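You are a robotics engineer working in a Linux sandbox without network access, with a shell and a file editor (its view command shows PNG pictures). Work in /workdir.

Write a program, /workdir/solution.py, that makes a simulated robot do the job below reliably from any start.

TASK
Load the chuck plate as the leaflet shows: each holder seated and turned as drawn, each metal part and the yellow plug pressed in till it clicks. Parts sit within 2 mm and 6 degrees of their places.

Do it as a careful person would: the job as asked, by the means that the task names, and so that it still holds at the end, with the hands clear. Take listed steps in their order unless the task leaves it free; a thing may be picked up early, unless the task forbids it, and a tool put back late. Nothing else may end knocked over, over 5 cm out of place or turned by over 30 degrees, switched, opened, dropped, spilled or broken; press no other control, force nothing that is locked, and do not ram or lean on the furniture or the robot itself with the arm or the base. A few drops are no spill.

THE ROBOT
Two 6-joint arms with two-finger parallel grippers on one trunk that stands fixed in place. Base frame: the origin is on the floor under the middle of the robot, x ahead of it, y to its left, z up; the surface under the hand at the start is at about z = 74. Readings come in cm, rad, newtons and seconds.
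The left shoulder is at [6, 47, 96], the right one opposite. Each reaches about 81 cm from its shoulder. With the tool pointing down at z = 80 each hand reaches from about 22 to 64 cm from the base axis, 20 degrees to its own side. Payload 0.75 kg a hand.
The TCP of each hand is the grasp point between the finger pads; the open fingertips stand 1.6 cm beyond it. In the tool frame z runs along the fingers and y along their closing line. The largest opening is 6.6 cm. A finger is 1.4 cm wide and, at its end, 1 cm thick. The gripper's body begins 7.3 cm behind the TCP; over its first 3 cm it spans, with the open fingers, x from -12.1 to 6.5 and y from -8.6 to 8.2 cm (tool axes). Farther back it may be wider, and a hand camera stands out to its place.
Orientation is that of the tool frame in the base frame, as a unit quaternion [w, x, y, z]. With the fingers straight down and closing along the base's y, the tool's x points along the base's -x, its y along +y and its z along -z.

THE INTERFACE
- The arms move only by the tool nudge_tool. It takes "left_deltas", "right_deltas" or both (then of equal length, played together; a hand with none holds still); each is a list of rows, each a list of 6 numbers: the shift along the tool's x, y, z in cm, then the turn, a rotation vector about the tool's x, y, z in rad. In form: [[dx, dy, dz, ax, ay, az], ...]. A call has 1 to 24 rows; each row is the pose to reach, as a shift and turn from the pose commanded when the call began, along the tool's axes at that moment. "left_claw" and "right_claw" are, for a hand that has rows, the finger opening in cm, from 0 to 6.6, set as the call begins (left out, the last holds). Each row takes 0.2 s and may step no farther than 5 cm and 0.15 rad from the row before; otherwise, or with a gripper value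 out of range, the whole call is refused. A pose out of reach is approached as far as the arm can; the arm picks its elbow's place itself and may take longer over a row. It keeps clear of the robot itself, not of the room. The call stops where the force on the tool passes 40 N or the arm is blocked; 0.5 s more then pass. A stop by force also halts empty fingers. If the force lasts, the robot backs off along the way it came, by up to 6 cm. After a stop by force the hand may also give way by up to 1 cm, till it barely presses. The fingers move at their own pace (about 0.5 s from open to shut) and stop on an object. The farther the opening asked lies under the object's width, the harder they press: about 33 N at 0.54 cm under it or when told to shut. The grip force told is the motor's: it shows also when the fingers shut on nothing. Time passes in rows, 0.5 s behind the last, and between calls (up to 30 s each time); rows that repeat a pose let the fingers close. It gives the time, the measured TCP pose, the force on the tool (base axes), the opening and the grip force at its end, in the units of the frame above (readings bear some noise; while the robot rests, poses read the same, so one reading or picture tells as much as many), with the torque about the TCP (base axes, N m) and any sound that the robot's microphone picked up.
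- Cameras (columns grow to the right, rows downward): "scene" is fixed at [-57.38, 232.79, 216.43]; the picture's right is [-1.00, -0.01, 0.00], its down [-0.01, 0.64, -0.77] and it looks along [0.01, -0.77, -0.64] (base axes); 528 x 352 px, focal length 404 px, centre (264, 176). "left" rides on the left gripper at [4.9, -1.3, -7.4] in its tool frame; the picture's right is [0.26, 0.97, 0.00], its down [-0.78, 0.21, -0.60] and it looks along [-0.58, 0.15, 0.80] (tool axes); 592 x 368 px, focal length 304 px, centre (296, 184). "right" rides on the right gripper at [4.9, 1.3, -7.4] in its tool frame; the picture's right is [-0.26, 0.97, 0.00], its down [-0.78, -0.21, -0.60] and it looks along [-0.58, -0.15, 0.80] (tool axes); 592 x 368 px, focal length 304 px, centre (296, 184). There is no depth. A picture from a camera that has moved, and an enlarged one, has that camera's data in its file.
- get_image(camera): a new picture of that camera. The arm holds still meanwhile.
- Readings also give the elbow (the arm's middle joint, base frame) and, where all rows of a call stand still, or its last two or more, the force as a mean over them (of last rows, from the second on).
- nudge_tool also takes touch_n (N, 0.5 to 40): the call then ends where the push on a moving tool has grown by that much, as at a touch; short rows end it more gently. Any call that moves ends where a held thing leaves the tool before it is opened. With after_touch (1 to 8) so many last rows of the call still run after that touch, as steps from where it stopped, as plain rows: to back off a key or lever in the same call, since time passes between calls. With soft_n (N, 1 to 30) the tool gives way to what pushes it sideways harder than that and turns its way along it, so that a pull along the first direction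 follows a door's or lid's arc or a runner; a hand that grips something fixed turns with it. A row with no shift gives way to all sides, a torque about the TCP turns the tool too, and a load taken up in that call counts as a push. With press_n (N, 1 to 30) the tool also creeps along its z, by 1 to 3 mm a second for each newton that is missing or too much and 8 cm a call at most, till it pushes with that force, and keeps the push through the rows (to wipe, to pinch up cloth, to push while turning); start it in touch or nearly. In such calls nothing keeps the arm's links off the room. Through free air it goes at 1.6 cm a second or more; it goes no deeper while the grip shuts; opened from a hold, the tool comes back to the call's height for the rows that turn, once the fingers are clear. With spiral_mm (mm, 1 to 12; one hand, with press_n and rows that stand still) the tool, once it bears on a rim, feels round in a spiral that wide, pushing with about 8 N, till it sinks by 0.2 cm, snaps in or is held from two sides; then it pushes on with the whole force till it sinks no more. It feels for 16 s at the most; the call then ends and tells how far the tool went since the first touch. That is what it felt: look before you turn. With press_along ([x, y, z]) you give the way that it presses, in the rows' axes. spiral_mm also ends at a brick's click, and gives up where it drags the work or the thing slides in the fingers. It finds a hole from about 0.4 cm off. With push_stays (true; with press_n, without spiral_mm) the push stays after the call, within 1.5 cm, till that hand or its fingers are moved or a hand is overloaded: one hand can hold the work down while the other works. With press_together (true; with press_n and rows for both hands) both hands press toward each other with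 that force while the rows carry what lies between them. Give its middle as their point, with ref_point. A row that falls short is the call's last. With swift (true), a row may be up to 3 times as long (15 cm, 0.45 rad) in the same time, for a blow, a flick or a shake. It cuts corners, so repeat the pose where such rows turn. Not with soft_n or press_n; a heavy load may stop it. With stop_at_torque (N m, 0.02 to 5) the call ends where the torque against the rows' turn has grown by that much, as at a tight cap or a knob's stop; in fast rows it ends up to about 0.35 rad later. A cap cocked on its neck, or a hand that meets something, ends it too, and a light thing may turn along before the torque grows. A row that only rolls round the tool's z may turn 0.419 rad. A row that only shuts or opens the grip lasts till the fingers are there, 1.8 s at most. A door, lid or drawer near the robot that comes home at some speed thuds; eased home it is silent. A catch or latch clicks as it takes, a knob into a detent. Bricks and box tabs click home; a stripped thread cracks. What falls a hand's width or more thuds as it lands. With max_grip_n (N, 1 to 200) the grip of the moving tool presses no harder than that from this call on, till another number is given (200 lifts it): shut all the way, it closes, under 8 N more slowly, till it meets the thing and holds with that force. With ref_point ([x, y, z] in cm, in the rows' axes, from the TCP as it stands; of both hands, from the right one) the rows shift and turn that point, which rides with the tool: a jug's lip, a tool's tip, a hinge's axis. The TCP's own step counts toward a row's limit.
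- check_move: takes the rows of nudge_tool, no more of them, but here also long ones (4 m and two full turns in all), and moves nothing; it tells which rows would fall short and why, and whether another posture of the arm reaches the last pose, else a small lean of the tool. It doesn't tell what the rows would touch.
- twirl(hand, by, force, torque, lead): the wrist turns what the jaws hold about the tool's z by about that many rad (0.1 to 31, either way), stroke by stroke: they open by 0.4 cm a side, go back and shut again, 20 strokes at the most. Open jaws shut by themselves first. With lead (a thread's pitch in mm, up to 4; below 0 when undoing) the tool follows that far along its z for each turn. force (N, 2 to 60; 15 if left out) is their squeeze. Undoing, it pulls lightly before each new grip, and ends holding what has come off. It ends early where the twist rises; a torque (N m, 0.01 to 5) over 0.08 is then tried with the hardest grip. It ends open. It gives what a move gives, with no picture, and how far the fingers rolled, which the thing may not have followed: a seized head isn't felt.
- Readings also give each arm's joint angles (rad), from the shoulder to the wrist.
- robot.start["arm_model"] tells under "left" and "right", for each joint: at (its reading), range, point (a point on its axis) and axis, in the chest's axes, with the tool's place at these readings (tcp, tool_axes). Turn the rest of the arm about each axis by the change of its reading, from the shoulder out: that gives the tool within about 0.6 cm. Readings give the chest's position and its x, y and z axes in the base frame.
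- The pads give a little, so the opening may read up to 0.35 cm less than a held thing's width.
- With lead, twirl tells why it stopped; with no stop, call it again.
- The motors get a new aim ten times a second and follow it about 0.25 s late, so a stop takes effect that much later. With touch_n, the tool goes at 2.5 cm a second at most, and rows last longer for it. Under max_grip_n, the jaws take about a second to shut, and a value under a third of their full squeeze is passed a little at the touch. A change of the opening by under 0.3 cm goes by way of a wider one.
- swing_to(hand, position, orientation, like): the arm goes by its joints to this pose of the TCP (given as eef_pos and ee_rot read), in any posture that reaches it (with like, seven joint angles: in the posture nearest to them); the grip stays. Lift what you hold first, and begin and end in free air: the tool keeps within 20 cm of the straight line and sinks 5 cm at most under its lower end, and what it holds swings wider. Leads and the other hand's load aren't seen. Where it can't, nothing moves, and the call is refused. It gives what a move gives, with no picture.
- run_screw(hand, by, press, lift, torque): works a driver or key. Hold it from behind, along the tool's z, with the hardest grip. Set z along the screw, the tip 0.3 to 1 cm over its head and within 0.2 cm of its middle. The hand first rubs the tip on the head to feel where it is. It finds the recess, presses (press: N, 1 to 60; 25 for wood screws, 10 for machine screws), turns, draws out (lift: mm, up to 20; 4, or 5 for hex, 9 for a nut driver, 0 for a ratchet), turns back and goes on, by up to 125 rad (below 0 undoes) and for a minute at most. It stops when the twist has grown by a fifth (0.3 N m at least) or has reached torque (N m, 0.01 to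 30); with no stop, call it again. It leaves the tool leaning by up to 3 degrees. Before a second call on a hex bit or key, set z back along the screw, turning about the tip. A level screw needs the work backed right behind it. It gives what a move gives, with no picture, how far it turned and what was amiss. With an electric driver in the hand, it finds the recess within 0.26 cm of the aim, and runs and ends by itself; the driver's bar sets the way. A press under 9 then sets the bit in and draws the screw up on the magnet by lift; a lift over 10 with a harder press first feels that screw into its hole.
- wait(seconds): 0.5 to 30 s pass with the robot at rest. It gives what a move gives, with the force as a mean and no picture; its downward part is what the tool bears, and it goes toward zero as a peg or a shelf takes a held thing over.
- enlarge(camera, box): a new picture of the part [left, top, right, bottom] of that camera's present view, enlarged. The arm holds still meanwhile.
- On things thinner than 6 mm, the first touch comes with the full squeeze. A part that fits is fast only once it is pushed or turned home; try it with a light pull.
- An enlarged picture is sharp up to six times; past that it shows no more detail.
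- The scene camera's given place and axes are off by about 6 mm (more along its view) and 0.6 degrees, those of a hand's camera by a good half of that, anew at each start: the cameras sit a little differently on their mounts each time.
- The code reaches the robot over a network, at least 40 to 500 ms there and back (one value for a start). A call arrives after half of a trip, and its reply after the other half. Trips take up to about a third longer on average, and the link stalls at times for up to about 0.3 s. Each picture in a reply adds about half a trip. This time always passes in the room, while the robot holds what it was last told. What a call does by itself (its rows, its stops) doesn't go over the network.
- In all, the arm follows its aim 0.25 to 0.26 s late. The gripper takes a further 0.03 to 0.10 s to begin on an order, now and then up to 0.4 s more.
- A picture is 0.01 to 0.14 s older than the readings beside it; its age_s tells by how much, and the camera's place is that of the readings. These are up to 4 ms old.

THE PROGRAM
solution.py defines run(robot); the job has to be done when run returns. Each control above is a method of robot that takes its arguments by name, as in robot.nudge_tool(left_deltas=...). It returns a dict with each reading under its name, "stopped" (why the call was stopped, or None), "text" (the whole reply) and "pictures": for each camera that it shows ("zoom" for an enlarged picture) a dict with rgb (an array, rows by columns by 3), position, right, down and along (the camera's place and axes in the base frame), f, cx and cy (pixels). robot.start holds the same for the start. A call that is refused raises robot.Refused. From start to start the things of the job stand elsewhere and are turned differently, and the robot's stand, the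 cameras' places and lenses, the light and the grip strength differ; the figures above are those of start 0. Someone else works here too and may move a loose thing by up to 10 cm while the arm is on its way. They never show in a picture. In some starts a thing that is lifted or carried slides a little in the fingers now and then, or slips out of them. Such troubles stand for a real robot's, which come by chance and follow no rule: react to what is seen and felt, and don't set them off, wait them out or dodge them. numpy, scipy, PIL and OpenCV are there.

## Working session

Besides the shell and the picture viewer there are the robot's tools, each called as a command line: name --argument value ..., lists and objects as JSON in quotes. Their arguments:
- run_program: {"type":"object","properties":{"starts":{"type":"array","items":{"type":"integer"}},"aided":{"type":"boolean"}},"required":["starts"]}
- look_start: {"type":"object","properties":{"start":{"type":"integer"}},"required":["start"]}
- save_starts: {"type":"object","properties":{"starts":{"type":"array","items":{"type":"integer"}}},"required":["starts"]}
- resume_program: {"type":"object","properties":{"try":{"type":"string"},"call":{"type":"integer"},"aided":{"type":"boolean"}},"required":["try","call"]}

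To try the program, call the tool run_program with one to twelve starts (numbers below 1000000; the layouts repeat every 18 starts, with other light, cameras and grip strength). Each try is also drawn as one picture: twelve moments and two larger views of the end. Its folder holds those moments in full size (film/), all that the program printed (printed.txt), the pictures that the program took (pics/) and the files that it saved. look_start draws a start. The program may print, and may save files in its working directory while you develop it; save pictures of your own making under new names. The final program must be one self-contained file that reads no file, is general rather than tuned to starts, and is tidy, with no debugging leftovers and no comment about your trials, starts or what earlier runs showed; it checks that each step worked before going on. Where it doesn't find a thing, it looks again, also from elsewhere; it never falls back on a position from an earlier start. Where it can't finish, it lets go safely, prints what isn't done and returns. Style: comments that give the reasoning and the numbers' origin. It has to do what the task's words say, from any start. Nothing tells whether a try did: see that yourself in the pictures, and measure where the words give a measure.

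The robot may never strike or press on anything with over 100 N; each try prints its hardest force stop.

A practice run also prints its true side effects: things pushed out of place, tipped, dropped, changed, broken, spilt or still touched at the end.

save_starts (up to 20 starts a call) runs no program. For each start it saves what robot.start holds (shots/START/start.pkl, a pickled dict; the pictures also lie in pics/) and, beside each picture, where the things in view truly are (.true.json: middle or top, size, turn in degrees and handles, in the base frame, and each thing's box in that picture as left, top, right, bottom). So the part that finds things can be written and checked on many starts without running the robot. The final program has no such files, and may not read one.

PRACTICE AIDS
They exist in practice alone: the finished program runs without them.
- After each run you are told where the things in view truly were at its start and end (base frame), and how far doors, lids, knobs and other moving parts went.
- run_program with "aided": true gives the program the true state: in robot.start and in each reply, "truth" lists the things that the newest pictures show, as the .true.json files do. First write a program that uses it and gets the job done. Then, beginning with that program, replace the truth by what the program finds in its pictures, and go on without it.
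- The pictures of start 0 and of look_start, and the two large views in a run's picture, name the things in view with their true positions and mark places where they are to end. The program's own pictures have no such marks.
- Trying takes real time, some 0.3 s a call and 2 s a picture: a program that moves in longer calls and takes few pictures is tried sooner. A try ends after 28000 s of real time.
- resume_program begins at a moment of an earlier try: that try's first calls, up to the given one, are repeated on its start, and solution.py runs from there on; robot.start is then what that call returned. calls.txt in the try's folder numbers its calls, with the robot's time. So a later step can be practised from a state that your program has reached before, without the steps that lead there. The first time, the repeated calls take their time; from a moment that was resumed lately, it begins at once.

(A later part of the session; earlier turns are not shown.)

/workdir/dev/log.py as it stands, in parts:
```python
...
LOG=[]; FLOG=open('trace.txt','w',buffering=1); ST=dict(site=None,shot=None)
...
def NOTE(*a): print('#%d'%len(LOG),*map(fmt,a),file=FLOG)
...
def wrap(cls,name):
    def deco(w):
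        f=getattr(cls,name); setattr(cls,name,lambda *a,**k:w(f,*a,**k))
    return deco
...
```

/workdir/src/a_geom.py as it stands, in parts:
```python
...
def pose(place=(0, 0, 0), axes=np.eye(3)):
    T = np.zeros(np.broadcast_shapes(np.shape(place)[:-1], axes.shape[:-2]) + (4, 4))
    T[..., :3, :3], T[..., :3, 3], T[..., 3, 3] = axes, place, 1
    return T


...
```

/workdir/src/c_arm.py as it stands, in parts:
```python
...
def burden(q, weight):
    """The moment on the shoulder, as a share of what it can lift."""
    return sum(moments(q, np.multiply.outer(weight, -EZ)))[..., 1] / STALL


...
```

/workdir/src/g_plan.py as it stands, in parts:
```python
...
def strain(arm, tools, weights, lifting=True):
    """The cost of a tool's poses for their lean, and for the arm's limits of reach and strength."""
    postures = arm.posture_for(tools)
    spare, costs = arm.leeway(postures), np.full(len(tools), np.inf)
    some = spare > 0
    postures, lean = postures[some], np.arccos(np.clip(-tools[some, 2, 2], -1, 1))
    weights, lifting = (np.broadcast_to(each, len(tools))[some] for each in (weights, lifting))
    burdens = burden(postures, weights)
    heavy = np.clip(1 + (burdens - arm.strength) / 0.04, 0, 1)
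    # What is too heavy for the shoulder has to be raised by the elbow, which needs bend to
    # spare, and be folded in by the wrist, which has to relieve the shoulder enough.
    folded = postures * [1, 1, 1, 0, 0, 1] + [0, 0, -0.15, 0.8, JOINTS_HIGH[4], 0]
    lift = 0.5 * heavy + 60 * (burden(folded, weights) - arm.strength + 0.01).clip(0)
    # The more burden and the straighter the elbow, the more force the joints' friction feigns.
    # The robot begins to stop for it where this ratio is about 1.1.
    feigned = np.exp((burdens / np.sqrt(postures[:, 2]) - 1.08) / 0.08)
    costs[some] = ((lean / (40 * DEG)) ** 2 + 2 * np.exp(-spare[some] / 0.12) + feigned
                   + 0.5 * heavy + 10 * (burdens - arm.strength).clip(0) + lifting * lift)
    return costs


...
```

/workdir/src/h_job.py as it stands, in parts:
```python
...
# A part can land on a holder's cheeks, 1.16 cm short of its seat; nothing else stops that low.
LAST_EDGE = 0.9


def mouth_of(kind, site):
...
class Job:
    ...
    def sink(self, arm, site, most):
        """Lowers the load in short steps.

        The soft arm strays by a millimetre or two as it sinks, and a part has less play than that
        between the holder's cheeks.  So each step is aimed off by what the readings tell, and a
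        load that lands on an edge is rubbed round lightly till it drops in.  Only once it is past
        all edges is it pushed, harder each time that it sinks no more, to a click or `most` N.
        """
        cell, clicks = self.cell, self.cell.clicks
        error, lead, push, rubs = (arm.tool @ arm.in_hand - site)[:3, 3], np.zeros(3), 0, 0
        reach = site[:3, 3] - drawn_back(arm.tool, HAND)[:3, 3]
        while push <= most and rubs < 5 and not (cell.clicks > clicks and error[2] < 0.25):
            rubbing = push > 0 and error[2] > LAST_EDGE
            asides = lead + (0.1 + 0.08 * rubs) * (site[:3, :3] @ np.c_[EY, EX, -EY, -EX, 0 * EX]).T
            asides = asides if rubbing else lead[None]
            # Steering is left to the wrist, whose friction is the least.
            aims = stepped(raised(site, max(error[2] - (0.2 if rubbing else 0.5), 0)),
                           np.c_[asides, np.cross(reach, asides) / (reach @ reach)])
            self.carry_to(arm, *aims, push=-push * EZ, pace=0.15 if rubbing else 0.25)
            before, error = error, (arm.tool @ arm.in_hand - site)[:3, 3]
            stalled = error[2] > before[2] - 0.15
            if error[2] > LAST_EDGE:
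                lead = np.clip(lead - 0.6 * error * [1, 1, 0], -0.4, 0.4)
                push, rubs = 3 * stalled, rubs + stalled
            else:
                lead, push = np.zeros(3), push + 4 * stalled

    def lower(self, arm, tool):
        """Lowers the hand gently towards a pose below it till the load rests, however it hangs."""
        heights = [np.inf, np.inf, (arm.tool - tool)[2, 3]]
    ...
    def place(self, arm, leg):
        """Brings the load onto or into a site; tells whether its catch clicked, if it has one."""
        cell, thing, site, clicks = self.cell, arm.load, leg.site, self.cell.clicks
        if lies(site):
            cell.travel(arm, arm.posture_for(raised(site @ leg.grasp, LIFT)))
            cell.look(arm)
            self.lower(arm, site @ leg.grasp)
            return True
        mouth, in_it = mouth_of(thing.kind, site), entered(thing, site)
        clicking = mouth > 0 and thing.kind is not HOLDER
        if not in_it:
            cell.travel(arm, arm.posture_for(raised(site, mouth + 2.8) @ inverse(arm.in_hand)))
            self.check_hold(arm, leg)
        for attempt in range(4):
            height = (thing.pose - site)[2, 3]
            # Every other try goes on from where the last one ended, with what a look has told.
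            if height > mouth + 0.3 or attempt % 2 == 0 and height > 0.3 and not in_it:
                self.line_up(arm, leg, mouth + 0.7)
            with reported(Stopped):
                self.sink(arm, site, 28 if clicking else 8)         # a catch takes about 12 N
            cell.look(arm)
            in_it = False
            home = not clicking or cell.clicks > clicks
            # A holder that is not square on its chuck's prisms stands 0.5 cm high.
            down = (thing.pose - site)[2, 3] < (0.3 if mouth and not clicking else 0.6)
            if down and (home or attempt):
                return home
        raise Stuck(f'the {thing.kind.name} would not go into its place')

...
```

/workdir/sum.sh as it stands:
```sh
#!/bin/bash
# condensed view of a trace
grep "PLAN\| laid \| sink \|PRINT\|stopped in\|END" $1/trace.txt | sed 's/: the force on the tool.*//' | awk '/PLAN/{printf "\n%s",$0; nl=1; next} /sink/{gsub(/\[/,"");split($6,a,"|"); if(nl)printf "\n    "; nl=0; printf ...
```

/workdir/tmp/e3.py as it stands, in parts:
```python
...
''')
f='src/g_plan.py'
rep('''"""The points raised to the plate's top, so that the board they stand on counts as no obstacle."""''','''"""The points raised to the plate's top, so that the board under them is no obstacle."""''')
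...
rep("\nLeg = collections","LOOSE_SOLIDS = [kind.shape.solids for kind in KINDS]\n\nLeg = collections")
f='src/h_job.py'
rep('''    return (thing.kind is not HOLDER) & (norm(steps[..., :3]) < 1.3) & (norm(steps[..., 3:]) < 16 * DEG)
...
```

View /workdir/tmp/s.png

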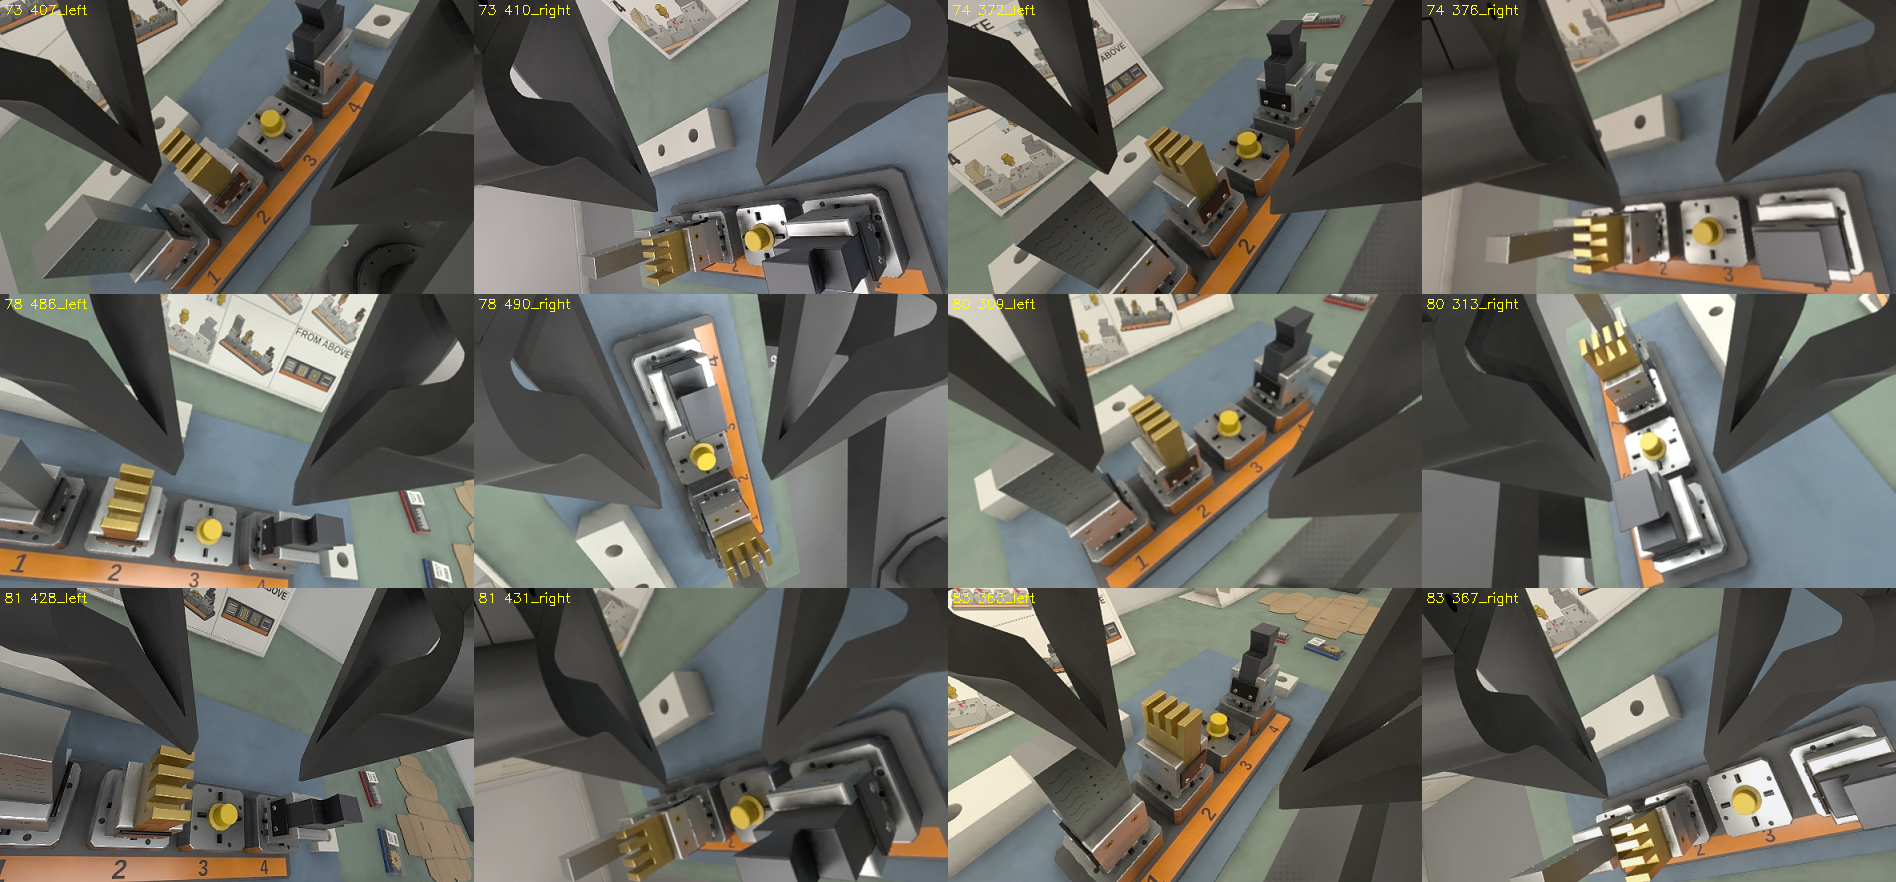

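```bash
cd /workdir; cat > tmp/e4.py <<'E'
def rep(a,b):
    s=open(f).read(); assert s.count(a)==1,(f,a,s.count(a)); open(f,'w').write(s.replace(a,b))
f='src/g_plan.py'
rep('''    lift = 0.5 * heavy + 60 * (burden(folded, weights) - arm.strength + 0.01).clip(0)
''','''    # A lift of 6 cm takes 0.2 rad of bend, so from 0.8 rad it ends at the least bend allowed.
    lift = (0.5 * heavy + 5 * heavy ** 3 * np.exp((0.8 - postures[:, 2]) / 0.08)
            + 60 * (burden(folded, weights) - arm.strength + 0.01).clip(0))
''')
f='src/h_job.py'
rep('''                lead, push = np.zeros(3), push + 4 * stalled
''','''                lead, push = np.zeros(3), push + 4 * stalled
            if cell.clicks > clicks:
                most = min(most, CATCH)             # it is home, whatever the readings say
''')
rep('''                self.sink(arm, site, 28 if clicking else 8)         # a catch takes about 12 N
''','''                self.sink(arm, site, CATCH + 16 if clicking else 8)
''')
rep("LAST_EDGE = 0.9\n","LAST_EDGE = 0.9\nCATCH = 12                  # N; the push at which a catch mostly takes\n")
E
python tmp/e4.py; cat >> dev/log.py <<'E'
_slit_marks=slit_marks
def slit_marks(shot,at,screens):
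    r=_slit_marks(shot,at,screens); ST.setdefault('marks',{})[shot]=r; return r
@wrap(Job,'tell_ends')
def _(f,job,block,shots):
    ST['marks']={}; n=len(LOG); z=block.pose[2,2]; f(job,block,shots); NOTE('SLITS',sum(ST['marks'].values())*1e4,'calls',len(LOG)-n,'z %.1f>%.1f'%(z,block.pose[2,2]))
E
sed -i 's/\\|END/\\|END\\|SLITS/' sum.sh; (python dev/p1.py 0 1 2 3 4 5 6 7 8 > tmp/pa.txt & python dev/p1.py 9 10 11 12 13 14 15 16 17 > tmp/pb.txt; wait) 2>&1; cat tmp/pa.txt tmp/pb.txt | awk '/done/{print; next} $2>12 || /NOROUTE| R[0-9]/' | cut -c1-190
```

```text
0 done 7 t45 
    lder 16.8 [l5.5 DRAG[-2.  -1.1  2.2] 6>6 b0.46>0.57 e2.06>1.71@7,21L; l5.6 60>30 b0.62>0.87 e2.08>0.88@1,4]
    lder 26.3 [l1.6 DRAG[ 0.   0.  -2.8] 18>18 b0.79>0.77 e0.77>0.82@25,29L; l5.6 20>70 b0.92>0.73 e0.85>1.78@16,22U; l5.0 30>30 b0.70>0.93 e1.83>1.08@1,-14]
    lder 14.9 [l5.6 20>70 b0.92>0.73 e0.85>1.78@16,22U; l5.0 30>30 b0.70>0.93 e1.83>1.08@1,-14]
    comb 16.5 [r2.5 20>20 b1.07>0.89 e1.14>1.35@9,-29U; r4.9 40>40 b0.76>1.06 e1.99>1.19@1,4]
1 done 7 t21 
    lock 13.5 [r2.5 30>30 b0.89>0.94 e1.29>1.04@9,-2U; l2.5 10>10 b0.92>0.66 e0.97>1.61@1,14]
2 done 7 t35 
    comb 31.7 [r4.9 30>30 b1.09>0.98 e1.11>1.01@12,-23L; r4.9 0>0 b0.90>0.97 e1.48>1.27@12,-17L; r4.9 30>60 b0.97>0.96 e1.26>1.63@1,4]
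    comb 18.1 [r4.9 0>0 b0.90>0.97 e1.48>1.27@12,-17L; r4.9 30>60 b0.97>0.96 e1.26>1.63@1,4]
    plug 12.2 [r2.2 40>40 b0.51>0.64 e2.04>1.61@1,-4]
3 done 7 t6 
4 done 7 t47 
    comb 18.1 [l2.5 DRAG[ 0.  -1.8  2. ] 31>31 b0.80>0.74 e0.67>0.90@9,-1U; l2.5 10>10 b0.96>0.70 e1.22>1.88@1,4]
    unch 17.8 [l2.5 DRAG[0.  1.8 0.3] 26>26 b0.81>0.72 e0.74>1.16@24,12U; l4.9 20>20 b0.98>0.95 e1.38>1.25@1,-14]
    plug 18.5 [r2.2 10>10 b0.74>0.58 e1.13>1.78@-6,-23U; l2.2 10>10 b0.78>0.46 e0.90>2.13@6,25U; l2.2 0>0 b0.48>0.63 e2.03>1.50@1,-4]
    plug 13.0 [l2.2 10>10 b0.78>0.46 e0.90>2.13@6,25U; l2.2 0>0 b0.48>0.63 e2.03>1.50@1,-4]
5 done 7 t48 
    lder 24.2 [r5.0 MK[0.  1.  3.3] 28>42 b0.93>0.63 e1.10>2.07@1,-4U; r5.0 0>0 b0.77>0.65 e1.45>1.78@1,-14]
    comb 15.6 [r4.9 DRAG[-0.6  0.   1.8] 20>20 b0.79>0.64 e0.78>1.48@10,-16U; r4.9 10>10 b0.90>0.99 e1.43>1.14@1,4]
    lock 22.6 [r4.9 30>60 b0.46>0.55 e2.47>2.38@6,-23U; r2.5 30>30 b0.72>0.92 e1.54>1.01@1,14]
6 done 7 t51 
    lder 45.7 [l1.6 DRAG[ 0.   0.  -2.9] 29>29 b0.82>0.71 e0.65>1.36@28,26L; l5.6 30>30 b0.97>0.61 e0.98>1.86@-3,25L; l5.6 30>60 b0.46>0.74 e2.46>1.82@16,22U; l5.0 20>20 b0.79>0.93 e1.50>0.9
    lder 28.8 [l5.6 30>30 b0.97>0.61 e0.98>1.86@-3,25L; l5.6 30>60 b0.46>0.74 e2.46>1.82@16,22U; l5.0 20>20 b0.79>0.93 e1.50>0.95@1,-14] R3/3s/room1.6
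    lder 14.2 [l5.6 30>60 b0.46>0.74 e2.46>1.82@16,22U; l5.0 20>20 b0.79>0.93 e1.50>0.95@1,-14]
    comb 16.2 [r2.5 0>0 b0.71>0.82 e1.93>1.68@-6,-23U; l4.9 40>40 b1.12>0.78 e1.10>1.86@1,4]
    lock 18.6 [r2.5 20>20 b0.81>0.95 e1.47>0.91@9,-14U; l2.5 50>50 b0.98>0.58 e0.97>2.03@1,14]
    comb 11.0 [l4.9 40>40 b1.12>0.78 e1.10>1.86@1,4] R5/1s/room2.5
    lock 10.4 [l2.5 50>50 b0.98>0.58 e0.97>2.03@1,14] R4/2s/room2.6
7 done 7 t41 
    lder 23.4 [l5.5 DRAG[2.  2.  2.2] 30>30 b0.80>0.68 e0.81>1.47@26,27L; l5.0 40>50 b0.92>1.01 e1.04>0.84@1,-14]
    lder 12.3 [l5.0 40>50 b0.92>1.01 e1.04>0.84@1,-14]
    unch 14.6 [r4.9 DRAG[-0.   0.   0.4] 6>6 b0.76>0.64 e0.87>1.47@11,-14U; r4.9 1>0 b0.92>0.74 e1.38>1.71@1,-14]
8 done 7 t23 
    lder 23.4 [r5.6 MK[-0.6  0.   2.2] 47>47 b0.99>0.80 e0.94>1.59@1,4U; r5.0 10>10 b0.88>0.88 e1.07>1.07@1,4]
    plug 12.2 [r2.2 11>10 b0.80>0.67 e0.79>1.34@1,-4]
9 done 7 t20 
    lock 30.6 [r2.5 DRAG[ 0.  -1.8 -4.5] 31>31 b0.79>0.67 e0.94>1.53@31,-33L; r2.5 20>20 b0.96>0.70 e0.97>1.73@6,-26L; r2.5 40>50 b0.69>0.95 e1.80>1.10@1,14]
    lock 18.5 [r2.5 20>20 b0.96>0.70 e0.97>1.73@6,-26L; r2.5 40>50 b0.69>0.95 e1.80>1.10@1,14]
    comb 21.0 [r4.9 39>50 b0.78>0.86 e1.75>1.85@18,-29U; r4.9 30>30 b0.88>1.01 e1.70>1.27@1,4]
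10 done 7 t77 
    lder 35.3 [l5.6 MK[0.1 0.  2.7] 12>34 b0.94>0.98 e0.87>0.89@16,14U; r5.0 50>50 b1.00>0.79 e1.03>1.21@1,-14]
    lder 15.6 [r5.0 50>50 b1.00>0.79 e1.03>1.21@1,-14]
    comb 42.5 [r4.9 DRAG[-0.6  0.  -2. ] 21>21 b0.80>0.72 e0.74>1.29@27,-35L; r4.9 21>20 b1.08>1.03 e1.10>1.01@12,-8L; r4.9 30>60 b1.03>0.87 e0.99>1.79@1,4]
    comb 29.2 [r4.9 21>20 b1.08>1.03 e1.10>1.01@12,-8L; r4.9 30>60 b1.03>0.87 e0.99>1.79@1,4]
    comb 12.3 [r4.9 30>60 b1.03>0.87 e0.99>1.79@1,4]
11 done 7 t55 
    lder 25.6 [r5.0 MK[0.  0.4 1.7] 3>3 b0.91>0.83 e0.94>1.27@18,-23L; r5.0 50>40 b0.80>0.83 e1.49>1.41@1,4]
    lder 13.7 [r5.0 50>40 b0.80>0.83 e1.49>1.41@1,4]
    comb 19.5 [r4.9 20>20 b1.05>0.96 e1.21>1.27@18,-26L; r4.9 40>50 b0.94>0.89 e1.35>1.74@1,4]
12 done 7 t38 
    lder 15.2 [l5.6 40>40 b0.91>0.94 e1.27>1.20@16,4U; r5.0 30>30 b0.94>0.74 e1.08>1.42@1,-14]
    comb 56.7 [r4.9 DRAG[-0.7  0.   0.9] 18>18 b0.81>0.80 e0.63>0.64@27,-16L; r4.9 19>70 b1.11>0.87 e0.86>1.87@1,4]
    comb 23.1 [r4.9 DRAG[-0.7  0.  -2.5] 26>26 b0.79>0.79 e0.83>0.90@31,-28L; r4.9 39>50 b1.05>0.89 e1.34>1.74@1,4]
    plug 12.2 [r2.2 39>40 b0.44>0.57 e2.24>1.85@1,-4]
13 done 7 t7 
14 done 7 t48 
    lder 38.3 [l1.6 DRAG[ 0.   0.  -2.8] 27>27 b0.81>0.68 e0.71>1.50@26,30L; l5.0 20>20 b0.94>0.66 e1.02>1.96@3,25L; l5.0 30>60 b0.83>0.75 e1.12>1.82@16,22U; l5.0 10>10 b0.84>0.89 e1.27>1.06
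    lder 24.6 [l5.0 20>20 b0.94>0.66 e1.02>1.96@3,25L; l5.0 30>60 b0.83>0.75 e1.12>1.82@16,22U; l5.0 10>10 b0.84>0.89 e1.27>1.06@1,4]
    lder 12.7 [l5.0 30>60 b0.83>0.75 e1.12>1.82@16,22U; l5.0 10>10 b0.84>0.89 e1.27>1.06@1,4]
    comb 43.1 [r4.9 MK[-0.4  0.  -0.7] 33>33 b1.11>1.04 e1.10>1.00@15,-8L; r4.9 30>60 b1.04>0.87 e1.01>1.84@1,4] R4/1s/room1.8
    comb 14.9 [r4.9 30>60 b1.04>0.87 e1.01>1.84@1,4]
15 done 7 t17 
16 done 7 t104 
    lder 52.6 [l1.6 DRAG[ 0.   0.  -2.8] 33>33 b0.83>0.73 e0.64>1.31@28,29L; l5.0 40>40 b0.98>0.69 e0.91>1.98@3,25L; l5.0 20>70 b0.85>0.84 e1.08>1.44@16,22U; l5.6 20>20 b0.87>0.92 e1.22>1.00
    lder 30.5 [l1.6 DRAG[ 0.   0.  -2.9] 27>27 b0.75>0.63 e1.13>1.64@19,32L; l5.0 0>0 b0.94>0.93 e0.79>0.84@21,29L; l5.0 40>50 b0.89>0.85 e1.16>1.40@16,22U; l5.6 20>20 b0.87>0.92 e1.22>1.00@
    lder 26.0 [l5.0 10>10 b0.90>0.79 e1.10>1.43@6,25L; l5.0 10>80 b0.77>0.85 e1.54>1.43@16,22U; l5.6 20>20 b0.87>0.92 e1.22>1.00@1,4]
    lder 20.4 [l5.0 10>80 b0.77>0.85 e1.54>1.43@16,22U; l5.6 20>20 b0.87>0.92 e1.22>1.00@1,4]
    comb 19.9 [r4.9 DRAG[-0.7  0.  -1.6] 18>18 b0.80>0.72 e0.75>1.25@28,-20L; r4.9 21>20 b1.06>0.87 e1.16>1.54@12,-20]
    lder 32.8 [r5.5 DRAG[-2.  -2.   2.2] 43>43 b0.80>0.75 e0.92>1.12@26,-10L; r5.6 30>30 b0.96>0.86 e0.98>1.14@18,-17L; r5.6 40>50 b0.85>0.77 e1.23>1.25@1,-14]
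    lder 20.5 [r5.6 30>30 b0.96>0.86 e0.98>1.14@18,-17L; r5.6 40>50 b0.85>0.77 e1.23>1.25@1,-14]
    comb 26.1 [r4.9 21>20 b1.06>0.94 e1.16>1.31@15,-17L; r4.9 10>10 b0.91>0.91 e1.47>1.44@15,-20L; r4.9 30>60 b0.93>0.81 e1.30>1.95@1,4]
    comb 16.4 [r4.9 10>10 b0.91>0.91 e1.47>1.44@15,-20L; r4.9 30>60 b0.93>0.81 e1.30>1.95@1,4]
17 done 7 t29 
    lder 27.9 [r5.5 MK[-2.   0.8  2.2] 19>19 b0.94>0.67 e0.90>1.84@9,-20L; r5.0 40>50 b0.62>0.58 e2.11>2.17@1,-14]
```

```bash
cd /workdir && ls && cat build.sh && wc -l src/*.py
```

```text
build.sh
dev
endsheet.py
pics
runs
sh.py
shots
solution.py
src
start0
sum.sh
tmp
tools.py
tr.sh
#!/bin/bash
# usage: build.sh [extra files appended]  -> solution.py
cat src/*.py "$@" > solution.py
   108 src/a_geom.py
   351 src/b_shapes.py
   314 src/c_arm.py
   215 src/d_vision.py
   242 src/e_search.py
   393 src/f_cell.py
   305 src/g_plan.py
   448 src/h_job.py
  2376 total
```

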